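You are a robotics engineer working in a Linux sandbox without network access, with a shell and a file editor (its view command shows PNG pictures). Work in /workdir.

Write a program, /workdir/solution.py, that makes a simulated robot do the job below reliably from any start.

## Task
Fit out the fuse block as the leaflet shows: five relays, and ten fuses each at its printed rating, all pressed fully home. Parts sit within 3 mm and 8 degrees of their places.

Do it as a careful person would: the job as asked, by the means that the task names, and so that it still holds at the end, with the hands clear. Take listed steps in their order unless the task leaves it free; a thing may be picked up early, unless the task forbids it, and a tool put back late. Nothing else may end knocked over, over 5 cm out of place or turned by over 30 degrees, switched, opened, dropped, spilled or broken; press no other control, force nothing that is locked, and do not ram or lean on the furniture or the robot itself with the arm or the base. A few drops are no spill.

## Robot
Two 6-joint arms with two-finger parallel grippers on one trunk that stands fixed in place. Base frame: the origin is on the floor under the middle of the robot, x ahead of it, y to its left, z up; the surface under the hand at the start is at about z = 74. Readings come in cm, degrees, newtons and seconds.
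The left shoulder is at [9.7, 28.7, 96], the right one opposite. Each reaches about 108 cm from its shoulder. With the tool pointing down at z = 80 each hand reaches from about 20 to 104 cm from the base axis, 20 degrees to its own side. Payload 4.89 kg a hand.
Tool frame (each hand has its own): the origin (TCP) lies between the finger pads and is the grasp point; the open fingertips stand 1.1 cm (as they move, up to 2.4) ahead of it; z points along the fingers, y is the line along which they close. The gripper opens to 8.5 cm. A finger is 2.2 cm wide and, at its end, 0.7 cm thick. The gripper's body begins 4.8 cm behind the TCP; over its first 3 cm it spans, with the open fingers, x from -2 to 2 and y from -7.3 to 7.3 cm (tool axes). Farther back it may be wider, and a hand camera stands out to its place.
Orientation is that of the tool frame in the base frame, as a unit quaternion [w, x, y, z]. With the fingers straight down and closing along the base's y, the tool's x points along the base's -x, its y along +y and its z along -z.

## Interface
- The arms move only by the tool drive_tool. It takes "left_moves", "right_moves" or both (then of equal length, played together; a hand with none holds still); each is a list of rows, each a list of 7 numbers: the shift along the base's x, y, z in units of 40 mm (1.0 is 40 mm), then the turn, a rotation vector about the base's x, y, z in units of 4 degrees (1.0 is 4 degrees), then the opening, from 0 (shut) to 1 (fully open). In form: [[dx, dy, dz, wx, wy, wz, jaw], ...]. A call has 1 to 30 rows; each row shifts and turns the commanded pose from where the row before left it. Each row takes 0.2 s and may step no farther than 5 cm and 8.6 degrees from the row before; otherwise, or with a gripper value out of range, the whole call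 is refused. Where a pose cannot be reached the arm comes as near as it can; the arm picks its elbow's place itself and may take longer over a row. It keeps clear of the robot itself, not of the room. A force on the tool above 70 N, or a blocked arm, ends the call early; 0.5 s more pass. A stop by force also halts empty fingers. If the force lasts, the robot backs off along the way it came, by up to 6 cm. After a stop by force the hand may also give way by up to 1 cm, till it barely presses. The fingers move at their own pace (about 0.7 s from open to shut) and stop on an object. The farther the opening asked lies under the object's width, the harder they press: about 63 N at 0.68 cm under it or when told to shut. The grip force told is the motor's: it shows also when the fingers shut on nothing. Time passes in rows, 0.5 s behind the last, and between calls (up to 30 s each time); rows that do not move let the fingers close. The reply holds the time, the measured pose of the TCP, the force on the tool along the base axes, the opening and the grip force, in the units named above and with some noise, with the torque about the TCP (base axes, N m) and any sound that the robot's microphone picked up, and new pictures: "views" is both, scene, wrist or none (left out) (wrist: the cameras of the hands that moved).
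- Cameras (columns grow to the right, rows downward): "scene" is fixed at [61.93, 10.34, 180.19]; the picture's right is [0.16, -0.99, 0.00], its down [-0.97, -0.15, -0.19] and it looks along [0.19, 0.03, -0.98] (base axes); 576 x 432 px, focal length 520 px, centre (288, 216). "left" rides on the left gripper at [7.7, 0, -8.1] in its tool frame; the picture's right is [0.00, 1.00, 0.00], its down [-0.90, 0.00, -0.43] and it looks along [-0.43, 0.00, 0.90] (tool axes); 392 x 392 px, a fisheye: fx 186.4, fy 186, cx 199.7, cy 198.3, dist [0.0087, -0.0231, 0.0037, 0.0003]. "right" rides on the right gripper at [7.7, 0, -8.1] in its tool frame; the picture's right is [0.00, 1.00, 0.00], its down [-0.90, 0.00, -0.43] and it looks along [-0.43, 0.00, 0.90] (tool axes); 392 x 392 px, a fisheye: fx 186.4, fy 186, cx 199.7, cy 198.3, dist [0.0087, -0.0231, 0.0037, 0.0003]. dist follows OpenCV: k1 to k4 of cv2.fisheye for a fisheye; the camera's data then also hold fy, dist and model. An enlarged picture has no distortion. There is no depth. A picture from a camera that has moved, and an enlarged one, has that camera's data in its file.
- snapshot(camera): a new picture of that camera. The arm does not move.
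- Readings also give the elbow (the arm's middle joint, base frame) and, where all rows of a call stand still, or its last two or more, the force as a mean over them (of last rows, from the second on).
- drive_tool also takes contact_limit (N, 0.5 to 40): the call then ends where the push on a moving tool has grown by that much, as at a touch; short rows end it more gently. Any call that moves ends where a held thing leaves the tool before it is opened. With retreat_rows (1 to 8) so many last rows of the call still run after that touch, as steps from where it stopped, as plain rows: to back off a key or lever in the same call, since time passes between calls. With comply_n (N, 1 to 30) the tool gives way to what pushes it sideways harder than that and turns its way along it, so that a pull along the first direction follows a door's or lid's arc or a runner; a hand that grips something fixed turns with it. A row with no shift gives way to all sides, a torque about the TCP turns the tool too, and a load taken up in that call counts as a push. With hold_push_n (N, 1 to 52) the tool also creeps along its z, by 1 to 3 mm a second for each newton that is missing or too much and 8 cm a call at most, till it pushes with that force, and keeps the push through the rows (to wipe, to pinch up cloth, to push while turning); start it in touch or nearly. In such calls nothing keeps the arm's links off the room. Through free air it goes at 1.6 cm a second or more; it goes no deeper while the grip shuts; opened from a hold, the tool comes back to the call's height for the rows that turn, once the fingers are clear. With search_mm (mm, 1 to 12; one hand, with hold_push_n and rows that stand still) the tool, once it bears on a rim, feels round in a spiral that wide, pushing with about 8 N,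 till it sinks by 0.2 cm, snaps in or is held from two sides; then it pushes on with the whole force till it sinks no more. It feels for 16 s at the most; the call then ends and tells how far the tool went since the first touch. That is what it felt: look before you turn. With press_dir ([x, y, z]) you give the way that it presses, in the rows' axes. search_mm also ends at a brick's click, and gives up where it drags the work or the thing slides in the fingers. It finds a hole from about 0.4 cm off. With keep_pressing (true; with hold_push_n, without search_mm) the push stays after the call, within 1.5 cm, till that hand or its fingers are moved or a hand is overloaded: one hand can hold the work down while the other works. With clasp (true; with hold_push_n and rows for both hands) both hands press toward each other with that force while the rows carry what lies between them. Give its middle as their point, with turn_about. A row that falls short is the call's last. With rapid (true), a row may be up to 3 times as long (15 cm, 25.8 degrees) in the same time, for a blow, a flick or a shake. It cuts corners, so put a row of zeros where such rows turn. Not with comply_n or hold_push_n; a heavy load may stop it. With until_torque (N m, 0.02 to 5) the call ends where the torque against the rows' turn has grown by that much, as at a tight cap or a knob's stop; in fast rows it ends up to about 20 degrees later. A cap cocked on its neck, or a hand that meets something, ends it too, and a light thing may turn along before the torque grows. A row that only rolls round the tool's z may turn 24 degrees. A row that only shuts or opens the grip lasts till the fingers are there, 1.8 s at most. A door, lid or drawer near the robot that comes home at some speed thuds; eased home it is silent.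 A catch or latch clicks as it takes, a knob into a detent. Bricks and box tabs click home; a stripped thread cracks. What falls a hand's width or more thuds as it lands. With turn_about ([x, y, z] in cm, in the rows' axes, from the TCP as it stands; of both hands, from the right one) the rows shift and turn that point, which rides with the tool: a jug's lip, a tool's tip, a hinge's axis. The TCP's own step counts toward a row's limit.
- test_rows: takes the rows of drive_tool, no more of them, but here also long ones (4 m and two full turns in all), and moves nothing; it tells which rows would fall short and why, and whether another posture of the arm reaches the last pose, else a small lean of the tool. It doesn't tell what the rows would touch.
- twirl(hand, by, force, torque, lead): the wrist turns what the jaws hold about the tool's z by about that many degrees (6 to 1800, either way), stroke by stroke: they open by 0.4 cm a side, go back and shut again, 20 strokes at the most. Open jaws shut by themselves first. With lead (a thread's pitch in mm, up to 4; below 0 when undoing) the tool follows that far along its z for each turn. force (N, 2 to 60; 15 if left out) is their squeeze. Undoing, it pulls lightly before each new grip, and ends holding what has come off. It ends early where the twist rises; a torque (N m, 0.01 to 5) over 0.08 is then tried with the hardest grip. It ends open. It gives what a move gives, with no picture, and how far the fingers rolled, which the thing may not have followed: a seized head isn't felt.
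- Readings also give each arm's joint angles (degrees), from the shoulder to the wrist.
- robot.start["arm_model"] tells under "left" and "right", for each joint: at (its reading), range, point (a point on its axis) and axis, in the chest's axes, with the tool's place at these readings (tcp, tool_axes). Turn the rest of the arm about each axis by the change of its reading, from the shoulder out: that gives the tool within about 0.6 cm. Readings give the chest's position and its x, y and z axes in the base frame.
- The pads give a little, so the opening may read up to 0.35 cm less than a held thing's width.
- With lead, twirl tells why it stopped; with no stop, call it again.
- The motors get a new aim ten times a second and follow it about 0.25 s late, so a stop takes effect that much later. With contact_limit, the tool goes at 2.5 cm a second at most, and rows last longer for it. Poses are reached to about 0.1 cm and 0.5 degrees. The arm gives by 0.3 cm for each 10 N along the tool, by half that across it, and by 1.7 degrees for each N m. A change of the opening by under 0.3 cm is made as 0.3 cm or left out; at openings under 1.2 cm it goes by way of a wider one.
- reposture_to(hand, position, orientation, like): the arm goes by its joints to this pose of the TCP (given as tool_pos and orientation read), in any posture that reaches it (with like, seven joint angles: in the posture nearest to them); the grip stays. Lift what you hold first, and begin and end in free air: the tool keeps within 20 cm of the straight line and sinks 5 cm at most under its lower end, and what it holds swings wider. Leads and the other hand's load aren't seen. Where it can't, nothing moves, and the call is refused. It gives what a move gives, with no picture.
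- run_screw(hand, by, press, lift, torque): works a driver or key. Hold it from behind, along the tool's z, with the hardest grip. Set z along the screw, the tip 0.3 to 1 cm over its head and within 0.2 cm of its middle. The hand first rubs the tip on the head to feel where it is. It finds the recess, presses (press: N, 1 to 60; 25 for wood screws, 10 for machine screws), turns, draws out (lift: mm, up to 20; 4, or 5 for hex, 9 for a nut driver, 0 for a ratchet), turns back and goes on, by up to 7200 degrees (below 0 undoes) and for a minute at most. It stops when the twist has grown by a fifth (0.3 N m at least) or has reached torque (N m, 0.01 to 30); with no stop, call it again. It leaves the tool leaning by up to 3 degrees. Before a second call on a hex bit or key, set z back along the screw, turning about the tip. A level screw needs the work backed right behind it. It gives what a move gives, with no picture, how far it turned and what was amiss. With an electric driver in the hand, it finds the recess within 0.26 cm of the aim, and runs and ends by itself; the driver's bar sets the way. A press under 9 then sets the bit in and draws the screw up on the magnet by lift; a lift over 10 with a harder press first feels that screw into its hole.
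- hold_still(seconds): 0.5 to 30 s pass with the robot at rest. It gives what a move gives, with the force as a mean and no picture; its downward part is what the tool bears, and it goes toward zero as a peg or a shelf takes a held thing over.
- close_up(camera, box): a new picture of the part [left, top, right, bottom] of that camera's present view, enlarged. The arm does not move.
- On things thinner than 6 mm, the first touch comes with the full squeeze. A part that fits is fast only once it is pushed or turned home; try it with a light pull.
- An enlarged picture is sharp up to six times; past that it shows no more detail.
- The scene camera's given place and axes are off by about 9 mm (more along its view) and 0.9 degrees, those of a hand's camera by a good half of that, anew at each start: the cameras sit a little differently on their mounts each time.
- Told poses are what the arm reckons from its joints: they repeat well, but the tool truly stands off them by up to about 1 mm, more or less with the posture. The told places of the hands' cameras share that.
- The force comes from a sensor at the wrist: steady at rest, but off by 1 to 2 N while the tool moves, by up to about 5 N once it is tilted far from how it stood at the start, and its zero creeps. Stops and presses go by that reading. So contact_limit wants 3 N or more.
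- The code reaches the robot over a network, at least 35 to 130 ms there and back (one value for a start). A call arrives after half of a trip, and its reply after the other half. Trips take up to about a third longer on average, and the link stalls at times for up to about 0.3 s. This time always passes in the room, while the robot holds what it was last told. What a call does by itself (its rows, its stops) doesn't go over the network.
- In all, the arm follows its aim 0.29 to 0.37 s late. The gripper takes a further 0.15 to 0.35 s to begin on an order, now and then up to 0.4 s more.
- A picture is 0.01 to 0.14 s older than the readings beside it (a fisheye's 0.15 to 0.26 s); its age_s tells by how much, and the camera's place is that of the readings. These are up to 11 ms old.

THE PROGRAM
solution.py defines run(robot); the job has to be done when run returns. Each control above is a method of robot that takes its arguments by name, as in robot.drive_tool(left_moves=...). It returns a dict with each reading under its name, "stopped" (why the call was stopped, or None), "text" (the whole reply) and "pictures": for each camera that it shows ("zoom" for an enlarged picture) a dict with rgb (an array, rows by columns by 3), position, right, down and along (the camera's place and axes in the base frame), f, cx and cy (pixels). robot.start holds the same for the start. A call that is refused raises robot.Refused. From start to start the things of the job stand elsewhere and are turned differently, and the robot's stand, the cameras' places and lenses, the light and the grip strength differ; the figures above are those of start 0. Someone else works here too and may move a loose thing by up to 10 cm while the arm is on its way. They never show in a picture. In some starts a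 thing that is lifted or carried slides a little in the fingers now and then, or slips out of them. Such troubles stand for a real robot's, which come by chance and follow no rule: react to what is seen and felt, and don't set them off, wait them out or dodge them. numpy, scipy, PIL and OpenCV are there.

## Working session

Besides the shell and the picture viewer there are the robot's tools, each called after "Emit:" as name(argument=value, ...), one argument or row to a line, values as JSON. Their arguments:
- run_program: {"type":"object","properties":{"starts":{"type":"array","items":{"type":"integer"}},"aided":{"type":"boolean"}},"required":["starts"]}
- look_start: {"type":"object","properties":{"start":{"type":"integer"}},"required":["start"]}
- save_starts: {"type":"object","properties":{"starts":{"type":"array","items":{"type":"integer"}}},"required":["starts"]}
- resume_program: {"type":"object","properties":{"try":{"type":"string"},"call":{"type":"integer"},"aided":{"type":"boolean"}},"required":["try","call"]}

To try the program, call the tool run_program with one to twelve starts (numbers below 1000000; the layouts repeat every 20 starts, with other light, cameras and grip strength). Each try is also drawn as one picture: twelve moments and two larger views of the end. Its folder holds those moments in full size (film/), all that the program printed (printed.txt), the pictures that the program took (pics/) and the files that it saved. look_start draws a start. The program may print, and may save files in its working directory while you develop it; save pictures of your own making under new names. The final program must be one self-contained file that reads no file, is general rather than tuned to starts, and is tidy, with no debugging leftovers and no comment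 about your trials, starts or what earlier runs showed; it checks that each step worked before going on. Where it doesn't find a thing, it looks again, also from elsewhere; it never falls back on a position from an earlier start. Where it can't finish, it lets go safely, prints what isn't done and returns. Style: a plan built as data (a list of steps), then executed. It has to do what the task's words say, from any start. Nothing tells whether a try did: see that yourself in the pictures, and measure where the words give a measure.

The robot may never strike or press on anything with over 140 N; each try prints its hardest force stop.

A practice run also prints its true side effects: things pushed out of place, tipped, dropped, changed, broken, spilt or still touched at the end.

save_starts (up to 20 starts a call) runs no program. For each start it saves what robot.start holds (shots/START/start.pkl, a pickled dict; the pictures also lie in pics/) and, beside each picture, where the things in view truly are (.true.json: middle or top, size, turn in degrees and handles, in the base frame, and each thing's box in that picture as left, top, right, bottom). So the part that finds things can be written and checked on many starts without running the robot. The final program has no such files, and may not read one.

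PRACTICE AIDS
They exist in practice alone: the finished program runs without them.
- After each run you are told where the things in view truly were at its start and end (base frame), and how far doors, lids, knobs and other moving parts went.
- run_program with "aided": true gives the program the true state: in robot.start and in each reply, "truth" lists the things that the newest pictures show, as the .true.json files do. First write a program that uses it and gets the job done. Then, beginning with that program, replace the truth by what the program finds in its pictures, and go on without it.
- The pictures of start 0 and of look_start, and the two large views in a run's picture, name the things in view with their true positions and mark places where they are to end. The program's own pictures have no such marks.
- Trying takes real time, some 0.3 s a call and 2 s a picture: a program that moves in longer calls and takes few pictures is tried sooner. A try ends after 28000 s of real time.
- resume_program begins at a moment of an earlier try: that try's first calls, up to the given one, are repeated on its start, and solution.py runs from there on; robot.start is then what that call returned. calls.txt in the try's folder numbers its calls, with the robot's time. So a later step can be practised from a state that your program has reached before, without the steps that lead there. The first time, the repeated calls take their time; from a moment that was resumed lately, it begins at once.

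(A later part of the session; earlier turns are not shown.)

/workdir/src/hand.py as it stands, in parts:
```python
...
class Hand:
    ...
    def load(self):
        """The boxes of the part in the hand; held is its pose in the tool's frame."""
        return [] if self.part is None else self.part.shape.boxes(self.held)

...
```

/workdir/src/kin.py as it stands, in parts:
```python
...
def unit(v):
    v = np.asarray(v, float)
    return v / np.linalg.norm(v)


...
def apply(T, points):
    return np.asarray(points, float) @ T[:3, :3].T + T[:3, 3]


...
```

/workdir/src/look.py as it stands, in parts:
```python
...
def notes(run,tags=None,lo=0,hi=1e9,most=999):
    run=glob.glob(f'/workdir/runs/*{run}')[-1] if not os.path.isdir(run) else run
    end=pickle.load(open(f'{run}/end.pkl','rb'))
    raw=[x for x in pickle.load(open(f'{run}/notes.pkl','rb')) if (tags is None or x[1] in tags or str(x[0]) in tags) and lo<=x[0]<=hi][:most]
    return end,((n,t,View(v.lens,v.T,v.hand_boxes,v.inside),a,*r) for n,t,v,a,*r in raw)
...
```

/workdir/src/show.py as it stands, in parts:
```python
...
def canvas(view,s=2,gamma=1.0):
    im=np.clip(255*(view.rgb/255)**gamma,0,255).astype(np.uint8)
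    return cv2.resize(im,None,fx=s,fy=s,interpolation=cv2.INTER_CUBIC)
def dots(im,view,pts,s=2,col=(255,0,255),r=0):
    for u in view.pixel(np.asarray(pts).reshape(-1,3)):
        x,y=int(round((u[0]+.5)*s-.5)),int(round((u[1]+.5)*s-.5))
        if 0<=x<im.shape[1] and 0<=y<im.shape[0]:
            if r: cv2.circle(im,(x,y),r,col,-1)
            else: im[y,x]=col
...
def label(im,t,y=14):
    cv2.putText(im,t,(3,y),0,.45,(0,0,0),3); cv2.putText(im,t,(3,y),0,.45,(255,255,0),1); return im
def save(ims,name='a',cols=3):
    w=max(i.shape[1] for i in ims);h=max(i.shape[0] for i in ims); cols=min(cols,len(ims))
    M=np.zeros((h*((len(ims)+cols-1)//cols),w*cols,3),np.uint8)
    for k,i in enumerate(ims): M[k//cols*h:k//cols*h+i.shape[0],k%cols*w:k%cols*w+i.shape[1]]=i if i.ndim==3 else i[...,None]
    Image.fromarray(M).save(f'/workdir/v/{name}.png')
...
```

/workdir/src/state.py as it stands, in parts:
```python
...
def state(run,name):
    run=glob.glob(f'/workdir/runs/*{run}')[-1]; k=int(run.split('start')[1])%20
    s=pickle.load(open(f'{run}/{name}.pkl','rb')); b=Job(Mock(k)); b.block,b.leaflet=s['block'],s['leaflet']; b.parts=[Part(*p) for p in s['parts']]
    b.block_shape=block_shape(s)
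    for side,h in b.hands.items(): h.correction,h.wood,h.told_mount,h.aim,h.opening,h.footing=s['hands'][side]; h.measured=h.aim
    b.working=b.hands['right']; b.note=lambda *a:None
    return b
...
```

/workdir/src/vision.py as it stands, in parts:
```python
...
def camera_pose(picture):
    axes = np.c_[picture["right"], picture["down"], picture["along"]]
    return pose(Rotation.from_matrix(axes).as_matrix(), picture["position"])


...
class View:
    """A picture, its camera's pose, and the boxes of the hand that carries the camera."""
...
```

View /workdir/v/a.png

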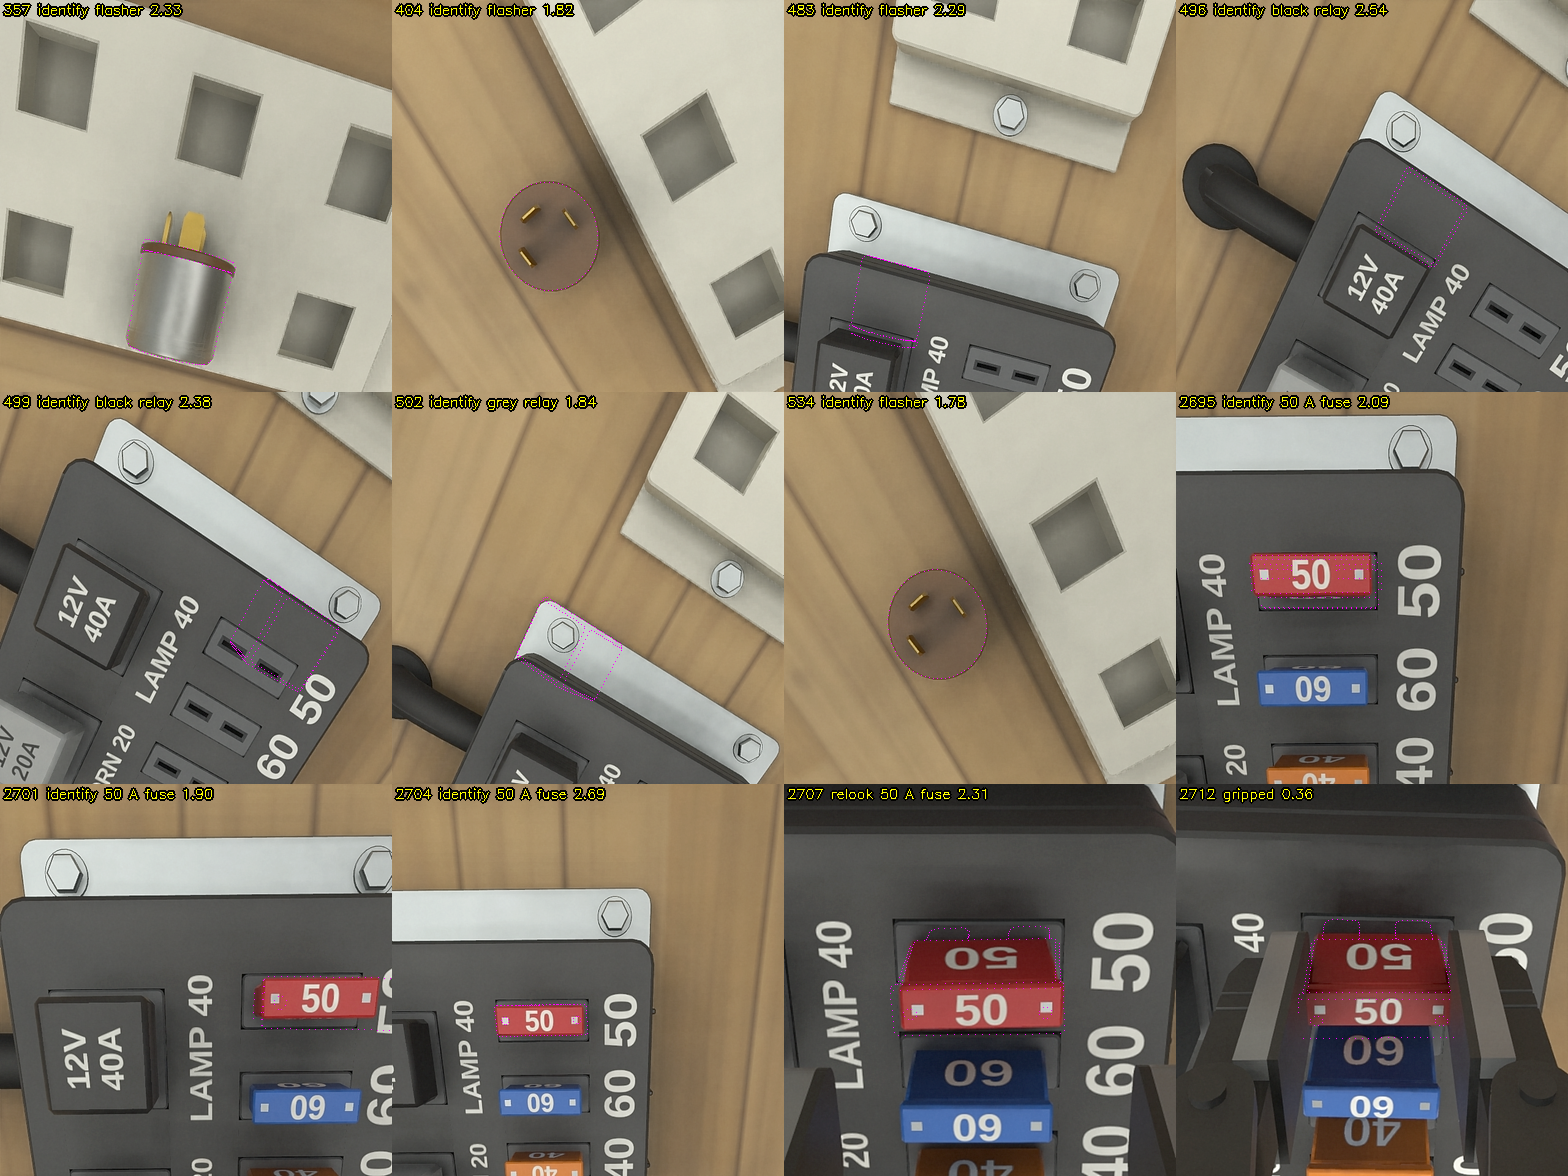

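```bash
cd /workdir/src; cat > ../t.py <<'E'
import sys; sys.path.insert(0,'/workdir/src')
from state import *
best={}
for run in sorted(glob.glob('/workdir/runs/01[23]_*')):
    if '106' in run: continue
    end,ns=notes(run,['identify','relook'])
    for n,t,v,a,*r in ns:
        if 'relay' in a[0] and a[1]>2.6:
            c=unit(apply(inv(a[2]),v.eye))[2]
            if c<best.get(a[0],(0,))[0]: best[a[0]]=(c,canvas(v,1,.8))
ims=[label(b[1],f'{k} {b[0]:.2f}') for k,b in best.items()]
sc=np.array(Image.open('/workdir/shots/16/pics/000_scene.png').convert('RGB')); s=pickle.load(open('/workdir/shots/16/start.pkl','rb'))['pictures']['scene']; v=View(s,camera_pose(s)); im=canvas(v,1)
dots(im,v,[(x,y,74) for x in range(20,131,10) for y in range(-60,71,10)],1,r=1); dots(im,v,[(40,y,74) for y in range(-60,71,2)],1,col=(0,255,0),r=1)
save(ims+[im],cols=2)
b=state('013_start116','state_778') if os.path.exists('/workdir/runs/013_start116/state_778.pkl') else None
E
python ../t.py; awk '$1>=785 && $1<=890' ../runs/013_start116/log.txt | cut -c1-120
```

```text
 788  lower bench (0, 0) h=-0.02 F[-0.2, -0.8, -0.1] 
 790   cost 24.2
 793  relook 60 A fuse 3.46 d=[0.01, 0.1, -0.04] 1.6
 793 TRANSFER 60 A fuse bench>holder left w2.92 o4.22 lean 60>30 at [-2.5, 33.1, -2.7]
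 799  grip 2.92 2.92 F[-2.6, 1.5, 1.9]
 800  gripped 0.76 d=[0.02, 0.08, 0.05] r=-1.4
 802    STOPPED stopped in row 30 (left hand): the held thing left the tool; the commanded pose is now the measured one
 802    HEARD thud
 802 TROUBLE the left hand was stopped on its way (stopped in row 30 (left hand): the held thing left the tool; the comm
 806 identify 100 A fuse 2.88 [-2.5, 35.7, -2.2]
 806 identify 70 A fuse 2.48 [-2.5, 22.7, -2.2]
 818 identify 60 A fuse 3.51 [-34.6, 34.0, -3.9]
 818   cost 27.5
 820  relook 50 A fuse 3.89 d=[-0.03, 0.01, 0.02] 0.3
 820 TRANSFER 50 A fuse bench>holder left w2.92 o4.22 lean 40>50 at [2.5, 33.1, -2.7]
 823  grip 2.92 2.92 F[-0.7, -0.2, 0.9]
 824  gripped 0.94 d=[-0.03, 0.05, 0.02] r=0.3
 830  load 0.69 d=[0.11, -0.0, -0.14] r=-6.1 SLID
 834  lower holder (0, 0) h=0.10 F[0.4, -4.9, -1.5] 
 836   cost 6.3
 841  relook 50 A fuse 3.03 d=[0.03, 0.03, 0.02] 2.0
 841 TRANSFER 50 A fuse holder>block left w0.89 o2.19 lean 0>0 at [-2.2, -11.7, 0.0]
 845  grip 0.89 0.88 F[-0.2, -0.8, 0.0]
 846  gripped 0.59 d=[0.02, 0.05, -0.01] r=0.1
 852  load 0.92 d=[-0.0, 0.0, 0.0] r=-0.1
 853  seat 0.99 d=[0.01, 0.01, -0.02]
 857  lower block (0, 0) h=0.48 F[-0.1, -0.8, -0.1] 
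 857 LEFT PROUD
 868   press h=-0.00 F[-1.6, -0.6, 12.2] snap
 870 before 60 A fuse [-34.6, 34.0, -3.9]
 874 TROUBLE the right hand was stopped on its way (None)
 889 identify 60 A fuse 3.53 [-34.6, 34.1, -3.9]
 889 before 60 A fuse [-34.6, 34.1, -3.9]
```

View /workdir/v/a.png

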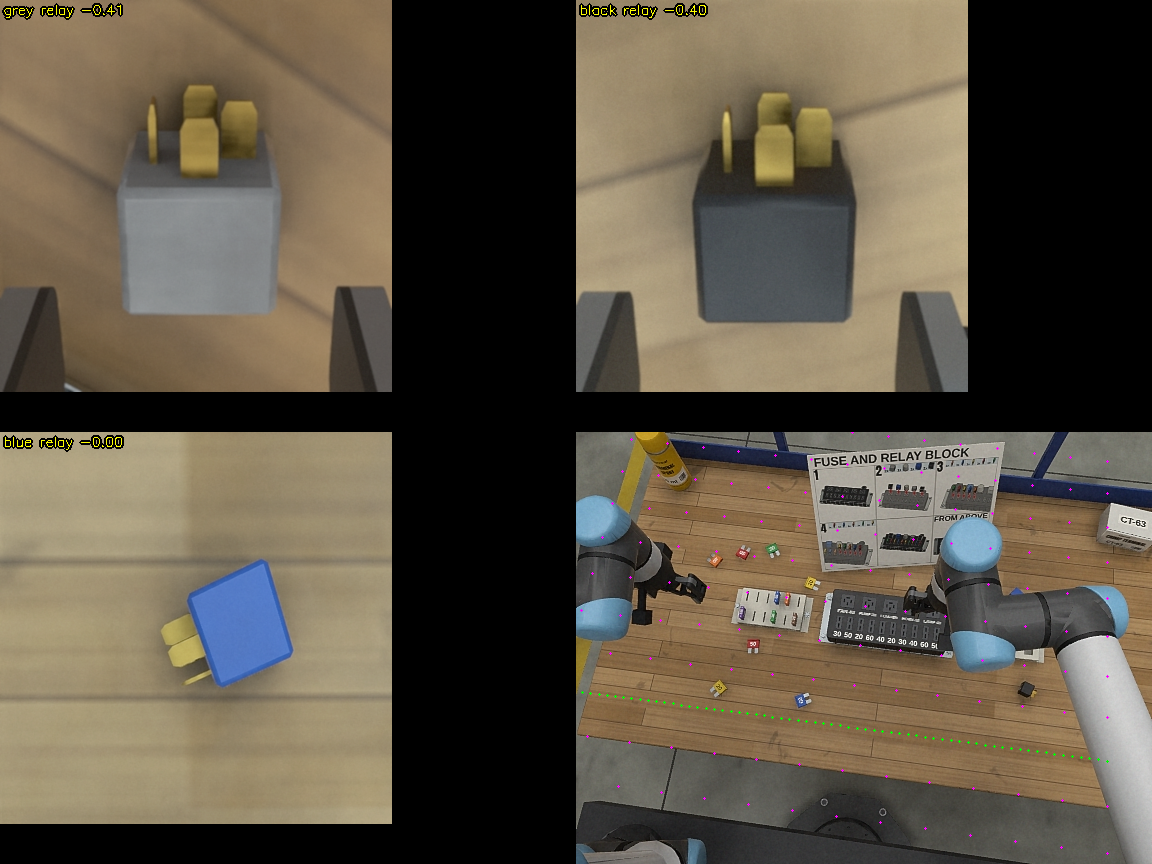

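```bash
cd /workdir; wc -l src/*.py; cat solution.py
```

```text
   255 src/bench.py
     9 src/data.py
    73 src/dev.py
     9 src/ed.py
   118 src/fit0.py
   112 src/hand.py
   196 src/job.py
   148 src/kin.py
    25 src/look.py
    28 src/mock.py
   238 src/moves.py
   118 src/parts.py
   196 src/planner.py
   107 src/reach.py
   197 src/shapes.py
    30 src/show.py
    23 src/state.py
   166 src/stock.py
    69 src/trial.py
   238 src/vision.py
    16 src/world.py
  2371 total
import sys; sys.path.insert(0,'/workdir/src')
from trial import trial, Forced
def run(robot): trial(robot,Dev=Forced)
```

```bash
cd /workdir/src; cat kin.py shapes.py
```

```text
import collections
import contextlib
import copy
import itertools

import cv2
import numpy as np
from scipy.optimize import least_squares
from scipy.spatial import ConvexHull
from scipy.spatial.transform import Rotation

# ---------------------------------------------------------------- poses (4x4, cm)

EX, EY, EZ = np.eye(3)
DOWN = np.diag([-1.0, 1.0, -1.0])


def unit(v):
    v = np.asarray(v, float)
    return v / np.linalg.norm(v)


def rot(axis, degrees):
    return cv2.Rodrigues(unit(axis) * np.radians(degrees))[0]


def pose(R=None, p=(0, 0, 0)):
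    T = np.eye(4)
    if R is not None:
        T[:3, :3] = R
    T[:3, 3] = p
    return T


def inv(T):
    return pose(T[:3, :3].T, -T[:3, :3].T @ T[:3, 3])


def apply(T, points):
    return np.asarray(points, float) @ T[:3, :3].T + T[:3, 3]


def shifted(T, d):
    return pose(T[:3, :3], T[:3, 3] + d)


def twist(v):
    """The pose of a shift (cm) and a rotation vector (rad)."""
    return pose(cv2.Rodrigues(np.asarray(v[3:6], float))[0], v[:3])


def rotvec(R):
    return Rotation.from_matrix(R).as_rotvec()


def swung(T, about, old, new):
    """The pose turned about a point by the least that takes one direction to another."""
    axis = np.cross(old, new)
    R = cv2.Rodrigues(axis / (np.linalg.norm(axis) + 1e-12) * np.arctan2(np.linalg.norm(axis), old @ new))[0]
    return pose(R, about - R @ about) @ T


def gap(A, B):
    """Distance (cm) and angle (degrees) between two poses."""
    return np.linalg.norm(A[:3, 3] - B[:3, 3]), np.degrees(np.linalg.norm(rotvec(A[:3, :3] @ B[:3, :3].T)))


def blend(A, B, share):
    turn = cv2.Rodrigues(share * rotvec(B[:3, :3] @ A[:3, :3].T))[0]
    return pose(turn @ A[:3, :3], A[:3, 3] + share * (B[:3, 3] - A[:3, 3]))


def between(A, B, step):
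    """Poses on the straight way from A to B, without A."""
    off, angle = gap(A, B)
    n = int(max(1, np.ceil(off / step), np.ceil(angle / 6)))
    return [blend(A, B, (i + 1) / n) for i in range(n)]


# ---------------------------------------------------------------- arm kinematics

class Kinematics:
    """One six-joint arm (three parallel middle joints), sized from the robot's own description."""

    def __init__(self, start, side):
        model = start["arm_model"][side]
        chest = pose(np.array(start["chest axes"]).T, start["chest position"])
        self.used = [i for i, a in enumerate(model["axis"]) if np.linalg.norm(a) > 0.5]
        self.limits = np.array(model["range"])[self.used]
        point = apply(chest, np.array(model["point"])[self.used])
        lateral = unit(chest[:3, :3] @ model["axis"][self.used[1]])
        tool_z = unit(chest[:3, :3] @ model["tool_axes"][2])
        tcp = apply(chest, model["tcp"])
        wrist_axis = unit(chest[:3, :3] @ model["axis"][self.used[4]])

        def across(d):
            return np.linalg.norm(d - lateral * (d @ lateral))

        self.mirror = np.array([1.0, 1.0 if side == "right" else -1.0, 1.0])
        self.base = point[0]
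        self.upper, self.fore = across(point[2] - point[1]), across(point[3] - point[2])
        self.offset = abs((point[4] - point[0]) @ lateral)
        self.wrist = abs((tcp - point[4]) @ wrist_axis)
        self.hand = (tcp - point[4]) @ tool_z

    def fk(self, q):
        """Tool poses (n, 4, 4) for joint angles (n, 6)."""
        q = np.radians(np.atleast_2d(q))
        pitch = q[:, 1] + q[:, 2] - q[:, 3]
        swing = Rotation.from_euler("z", q[:, :1]).as_matrix()
        R = swing @ Rotation.from_euler("YXZ", np.c_[pitch, np.pi / 2 - q[:, 4], -q[:, 5]]).as_matrix() @ DOWN
        R = R * self.mirror[:, None] * self.mirror
        T = np.tile(np.eye(4), (len(q), 1, 1))
        T[:, :3, :3] = R
        T[:, :3, 3] = self.joints(np.degrees(q))[:, -1] + self.hand * R[:, :, 2]
        return T

    def joints(self, q):
        """Elbow, first, second and third wrist joint (n, 4, 3)."""
        q = np.radians(np.atleast_2d(q))
        a, b, pitch = q[:, 1], q[:, 1] + q[:, 2], q[:, 1] + q[:, 2] - q[:, 3]
        zero = np.zeros(len(q))
        elbow = self.upper * np.c_[np.sin(a), zero, np.cos(a)]
        first = elbow + self.fore * np.c_[np.sin(b), zero, np.cos(b)]
        second = first + self.offset * EY
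        third = second + self.wrist * np.c_[np.cos(pitch), zero, -np.sin(pitch)]
        swing = Rotation.from_euler("z", q[:, :1]).as_matrix()
        local = np.stack([elbow, first, second, third], 1)
        return self.base + np.einsum("nij,nkj->nki", swing, local) * self.mirror

    def ik(self, T):
        """Elbow-up joint angles (n, 6) for tool poses, and how far each stays from the arm's limits (degrees)."""
        T = np.asarray(T).reshape(-1, 4, 4)
        R = T[:, :3, :3] * self.mirror[:, None] * self.mirror
        w = (T[:, :3, 3] - self.hand * T[:, :3, 2] - self.base) * self.mirror
        radius = np.maximum(np.hypot(w[:, 0], w[:, 1]), self.offset + 1e-3)
        swing = np.arctan2(w[:, 1], w[:, 0]) - np.arcsin(self.offset / radius)
        M = Rotation.from_euler("z", -swing[:, None]).as_matrix() @ R @ DOWN
        pitch = np.arctan2(M[:, 0, 2], M[:, 2, 2])
        lean = np.arcsin(np.clip(-M[:, 1, 2], -1, 1))
        roll = np.arctan2(M[:, 1, 0], M[:, 1, 1])
        r = np.sqrt(radius ** 2 - self.offset ** 2) - self.wrist * np.cos(pitch)
        h = w[:, 2] + self.wrist * np.sin(pitch)
        bend = np.arccos(np.clip((r * r + h * h - self.upper ** 2 - self.fore ** 2) / (2 * self.upper * self.fore), -1, 1))
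        lift = np.arctan2(r, h) - np.arctan2(self.fore * np.sin(bend), self.upper + self.fore * np.cos(bend))
        q = np.degrees(np.c_[swing, lift, bend, lift + bend - pitch, np.pi / 2 - lean, -roll])
        room = np.minimum(q - self.limits[:, 0], self.limits[:, 1] - q).min(1)
        return q, np.minimum(room, 75.0 - np.abs(q[:, 4] - 90.0))
from kin import *  # build: drop

# ---------------------------------------------------------------- shapes (cm)

CORNERS = np.array(list(itertools.product((1.0, -1.0), repeat=3)))


def cuboid(low, high, bevel=0.0):
    middle, half = np.add(high, low) / 2, np.subtract(high, low) / 2
    if not bevel:
        return middle + CORNERS * half
    return middle + np.concatenate([CORNERS * (half - bevel * (1 - e)) for e in np.eye(3)])


def blade(x, half_width, length):
    outline = ((half_width, 0.0), (half_width, 0.15 - length), (half_width - 0.12, -length))
    return np.array([(x + s * a, t * 0.04, z) for a, z in outline for s in (1, -1) for t in (1, -1)])


def drum(*rings):
    angles = np.radians(np.arange(0, 360, 10))
    return np.array([(r * np.cos(a), r * np.sin(a), z) for r, z in rings for a in angles])


def marks(points, tangents, contrast=1):
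    """Edge rows for lines on an upward face; with contrast, it is brighter to the right of each tangent."""
    up = np.tile(EZ, (len(points), 1))
    return np.c_[points, tangents, up, 0 * up, np.full(len(points), contrast)]


def hollow(x, y, half_x, half_y, z=0.0, step=0.2, contrast=1):
    """Edge rows for the rim of a rectangle in an upward face; with contrast, of a dark one."""
    points, tangents = [], []
    for tangent, length, away in ((EX, half_x, half_y), (EY, half_y, half_x), (-EX, half_x, half_y), (-EY, half_y, half_x)):
        n = max(1, int(2 * length / step) - 1)
        for t in np.linspace(-length, length, n + 2)[1:-1]:
            points.append(np.array([x, y, z]) + t * tangent + away * np.cross(tangent, EZ))
            tangents.append(tangent)
    return marks(np.array(points), np.array(tangents), contrast)


class Shape:
    """Convex solids (the body, then the metal pins) and points along their edges.

    An edge row holds a point, the tangent, the normals of the two faces that meet there, and whether the
    way of the contrast is known.
    """

    def __init__(self, body, pins=(), extra=(), step=0.16, exact_pins=True):
        self.body, self.pins = list(body), list(pins)
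        self.planes, rows = [], list(extra)
        for corners in self.body + self.pins * exact_pins:
            hull = ConvexHull(corners)
            self.planes.append(np.unique(hull.equations.round(5), axis=0))
            normals = hull.equations[:, :3]
            for face, k in itertools.product(range(len(normals)), range(3)):
                other = hull.neighbors[face, k]
                a, b = corners[np.delete(hull.simplices[face], k)]
                length = np.linalg.norm(b - a)
                if other > face and normals[face] @ normals[other] < 0.9999 and length > 0.17:
                    n = int(np.ceil(length / step - 0.3)) or 1
                    points = a + (b - a) * (np.arange(n)[:, None] + 0.5) / n
                    rows.append(np.c_[points, np.tile(np.r_[(b - a) / length, normals[face], normals[other], 0], (n, 1))])
        self.edges = np.concatenate(rows)
        self.corners = np.concatenate(self.body + self.pins)
        self.middle = (self.corners.max(0) + self.corners.min(0)) / 2

    def boxes(self, T):
        return [Box(T, np.concatenate(solids).min(0), np.concatenate(solids).max(0)) for solids in (self.body, self.pins)]

    def resting(self, R, point):
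        """The pose in which the shape, turned by R, stands on a level surface with its middle over a point."""
        corners = self.corners @ R.T
        return pose(R, point - np.r_[(R @ self.middle)[:2], corners[:, 2].min()])

    def printed(self, rows):
        other = copy.copy(self)
        other.edges = np.concatenate([self.edges, rows])
        return other

    def seen_edges(self, T, eye, blinds=()):
        """The edge rows that an eye sees of the shape at T, past the boxes given."""
        local = apply(inv(T), eye)
        e = self.edges
        a, b = ((local - e[:, :3]) * e[:, 6:9]).sum(1), ((local - e[:, :3]) * e[:, 9:12]).sum(1)
        sharp = (e[:, 6:9] * e[:, 9:12]).sum(1) < 0.8
        end_on = np.abs(((local - e[:, :3]) * e[:, 3:6]).sum(1)) > 0.95 * np.linalg.norm(local - e[:, :3], axis=1)
        e = e[(np.maximum(a, b) > 0) & (sharp | (a * b < 0)) & ~end_on]
        for planes in self.planes:
            e = e[~behind(e[:, :3], local, planes, -0.012)]
        for box in blinds:
            e = e[~behind(apply(T, e[:, :3]), eye, box.planes(), 0.05)]
        return e


def behind(points, eye, planes, grow=0.0):
    """Which points a convex solid hides from an eye."""
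    a = points @ planes[:, :3].T + planes[:, 3] - grow
    b = planes[:, :3] @ eye + planes[:, 3] - grow
    t = a / (a - b + 1e-12)
    enter, leave = np.where(a > b, t, 0.0).max(1, initial=0.0), np.where(a <= b, t, 1.0).min(1, initial=1.0)
    return enter < leave


class Box:
    """A box in a frame, with the room that the hand should leave round it."""

    def __init__(self, frame, low, high, berth=0.0):
        self.T = frame @ pose(p=np.add(high, low) / 2)
        self.half = np.abs(np.subtract(high, low)) / 2
        self.berth = berth

    def moved(self, T):
        return Box(T @ self.T, -self.half, self.half, self.berth)

    def corners(self):
        return apply(self.T, CORNERS * self.half)

    def planes(self):
        normals = np.r_[self.T[:3, :3].T, -self.T[:3, :3].T]
        return np.c_[normals, -normals @ self.T[:3, 3] - np.tile(self.half, 2)]


# ---------------------------------------------------------------- the parts; z = 0 is the face that seats

TEST_POINTS = [hollow(x, 0, 0.105, 0.105, 2.19, 0.06, contrast=0) for x in (1.14, -1.14)]
FUSE = Shape([cuboid((-1.4, -0.39, 0), (1.4, 0.39, 2.05), 0.08), cuboid((-1.45, -0.44, 1.94), (1.45, 0.44, 2.14))],
             [blade(x, 0.405, 1.27) for x in (0.81, -0.81)], TEST_POINTS, step=0.12)
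RELAY_PINS = ((0, 0.84, 0), (0, -0.84, 0), (0.84, 0, 90), (-0.7, 0, 0))
PIN_BUNDLE = [cuboid((-0.9, -0.9, -1.1), (0.9, 0.9, 0))]
CUBE = Shape([cuboid((-1.4, -1.4, 0), (1.4, 1.4, 2.6), 0.15)], PIN_BUNDLE, exact_pins=False)
CAN = Shape([drum((1.46, 0.3), (1.46, 2.98), (1.343, 3.2)), drum((1.5, 0), (1.5, 0.3))], PIN_BUNDLE, exact_pins=False)

# ---------------------------------------------------------------- the fixtures; z = 0 is the face that parts rest on

BLOCK_HEIGHT, RACK_HEIGHT = 4.38, 1.73
RACK_OFFSET = 29.2
FUSE_SEATS = [(-2.2, (4.5 - i) * 2.6) for i in range(10)]
RELAY_SEATS = [(3.4, (2 - i) * 5.2) for i in range(5)]
HOLDER_SLOTS = [(x, (2.5 - i) * 2.6) for x in (2.5, -2.5) for i in range(6)]
TRAY_POCKETS = [(x, (1 - i) * 5.0) for x in (2.5, -2.5) for i in range(3)]

# Name, height, half size of the body and of the flange, and the bolts.
FIXTURE_SIZES = [("block", BLOCK_HEIGHT, (6.2, 14.1), (6.3, 16.5), list(itertools.product((5, -5), (15.4, -15.4)))),
                 ("holder", RACK_HEIGHT, (4.65, 7.9), (4.65, 9.7), [(0, 9.1), (0, -9.1)]),
                 ("tray", RACK_HEIGHT, (4.8, 7.45), (4.8, 9.2), [(0, 8.5), (0, -8.5)])]

BLOCK_SLOTS = [(x + dx, y, 0.418, 0.077) for x, y in FUSE_SEATS for dx in (0.81, -0.81)] + [
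    (x + dx, y + dy, *((0.077, 0.332) if turn else (0.332, 0.077))) for x, y in RELAY_SEATS for dx, dy, turn in RELAY_PINS]
BLOCK_RIMS = [hollow(x, y, a + flare, b + flare, z, 0.25) for x, y, a, b in BLOCK_SLOTS for flare, z in ((0.12, 0), (0, -0.14))]
BLOCK_PRINT_Z = -0.12
BLOCK_OUTLINE = Shape([cuboid((-6.1, -14.1, -4.1), (6.1, 14.1, BLOCK_PRINT_Z))], step=0.4)
BLOCK = Shape([cuboid((-6.1, -14.1, -4.1), (6.1, 14.1, -0.2))], extra=BLOCK_RIMS, step=100)
HOLDER = Shape([cuboid((-4.65, -7.9, -1.45), (4.65, 7.9, 0))], extra=[hollow(x, y, 1.31, 0.15) for x, y in HOLDER_SLOTS], step=0.5)
TRAY = Shape([cuboid((-4.8, -7.45, -1.45), (4.8, 7.45, 0))], extra=[hollow(x, y, 1.13, 1.05, step=0.3) for x, y in TRAY_POCKETS], step=0.5)

LEAFLET_SIZE, LEAFLET_SLOPE = (42.0, 29.7), 64.0


def leaflet_board(length):
    """The lowest part of the leaflet's board; the origin is the middle of the edge that it stands on."""
    return apply(pose(rot(EY, -LEAFLET_SLOPE)), cuboid((0, -LEAFLET_SIZE[0] / 2, -0.05), (length, LEAFLET_SIZE[0] / 2, 0)))


LEAFLET, LEAFLET_FOOT = (Shape([leaflet_board(length)], step=0.7) for length in (LEAFLET_SIZE[1], 9))

# ---------------------------------------------------------------- the gripper, in the tool's frame

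FULL_OPENING = 8.5
PAD_HALF_WIDTH, PAD_LENGTH = 1.1, 3.75


def fingertip(opening):
    """How far the fingertips stand ahead of the TCP."""
    return np.sqrt(5.715 ** 2 - (opening / 2 - 0.5) ** 2) - 3.2


def gripper_boxes(opening, width=None):
    """The hand's boxes; with a width, the fingers fill all that they sweep between it and the opening."""
    width = opening if width is None else width
    tip, inner, outer, tool = fingertip(width), width / 2, opening / 2, np.eye(4)
    boxes = [Box(tool, (-2.0, -outer - 4.2, -4.8), (2.0, outer + 4.2, tip - 5.4), 0.2),
             Box(tool, (-2.0, -7.3, -10.2), (2.0, 7.3, -4.8), 0.3),
             Box(tool, (-5.6, -2.0, -12.2), (-3.2, 2.0, -8.3), 0.5),
             Box(pose(rot(EY, -25), (8.0, 0, -10.1)), (-1.5, -1.4, -1.3), (1.5, 1.4, 1.3), 0.4),
             Box(pose(rot(EY, -25), (5.2, 0, -11.7)), (-1.8, -0.7, -0.5), (1.8, 0.7, 0.5), 0.4)]
    for s in (1, -1):
        boxes += [Box(tool, (-PAD_HALF_WIDTH, s * inner, tip - PAD_LENGTH), (PAD_HALF_WIDTH, s * (outer + 0.75), tip)),
                  Box(tool, (-0.75, s * (inner + 0.75), tip - 4.0), (0.75, s * (outer + 1.35), tip - 0.65)),
                  Box(tool, (-1.5, s * (inner + 0.1), tip - 5.4), (1.5, s * (outer + 3.15), tip - 3.9), 0.1)]
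    return boxes


def blind_boxes(opening):
    """The boxes of the hand that stand in its own camera's picture."""
    boxes = gripper_boxes(opening)
    return boxes[:2] + boxes[5:]
```

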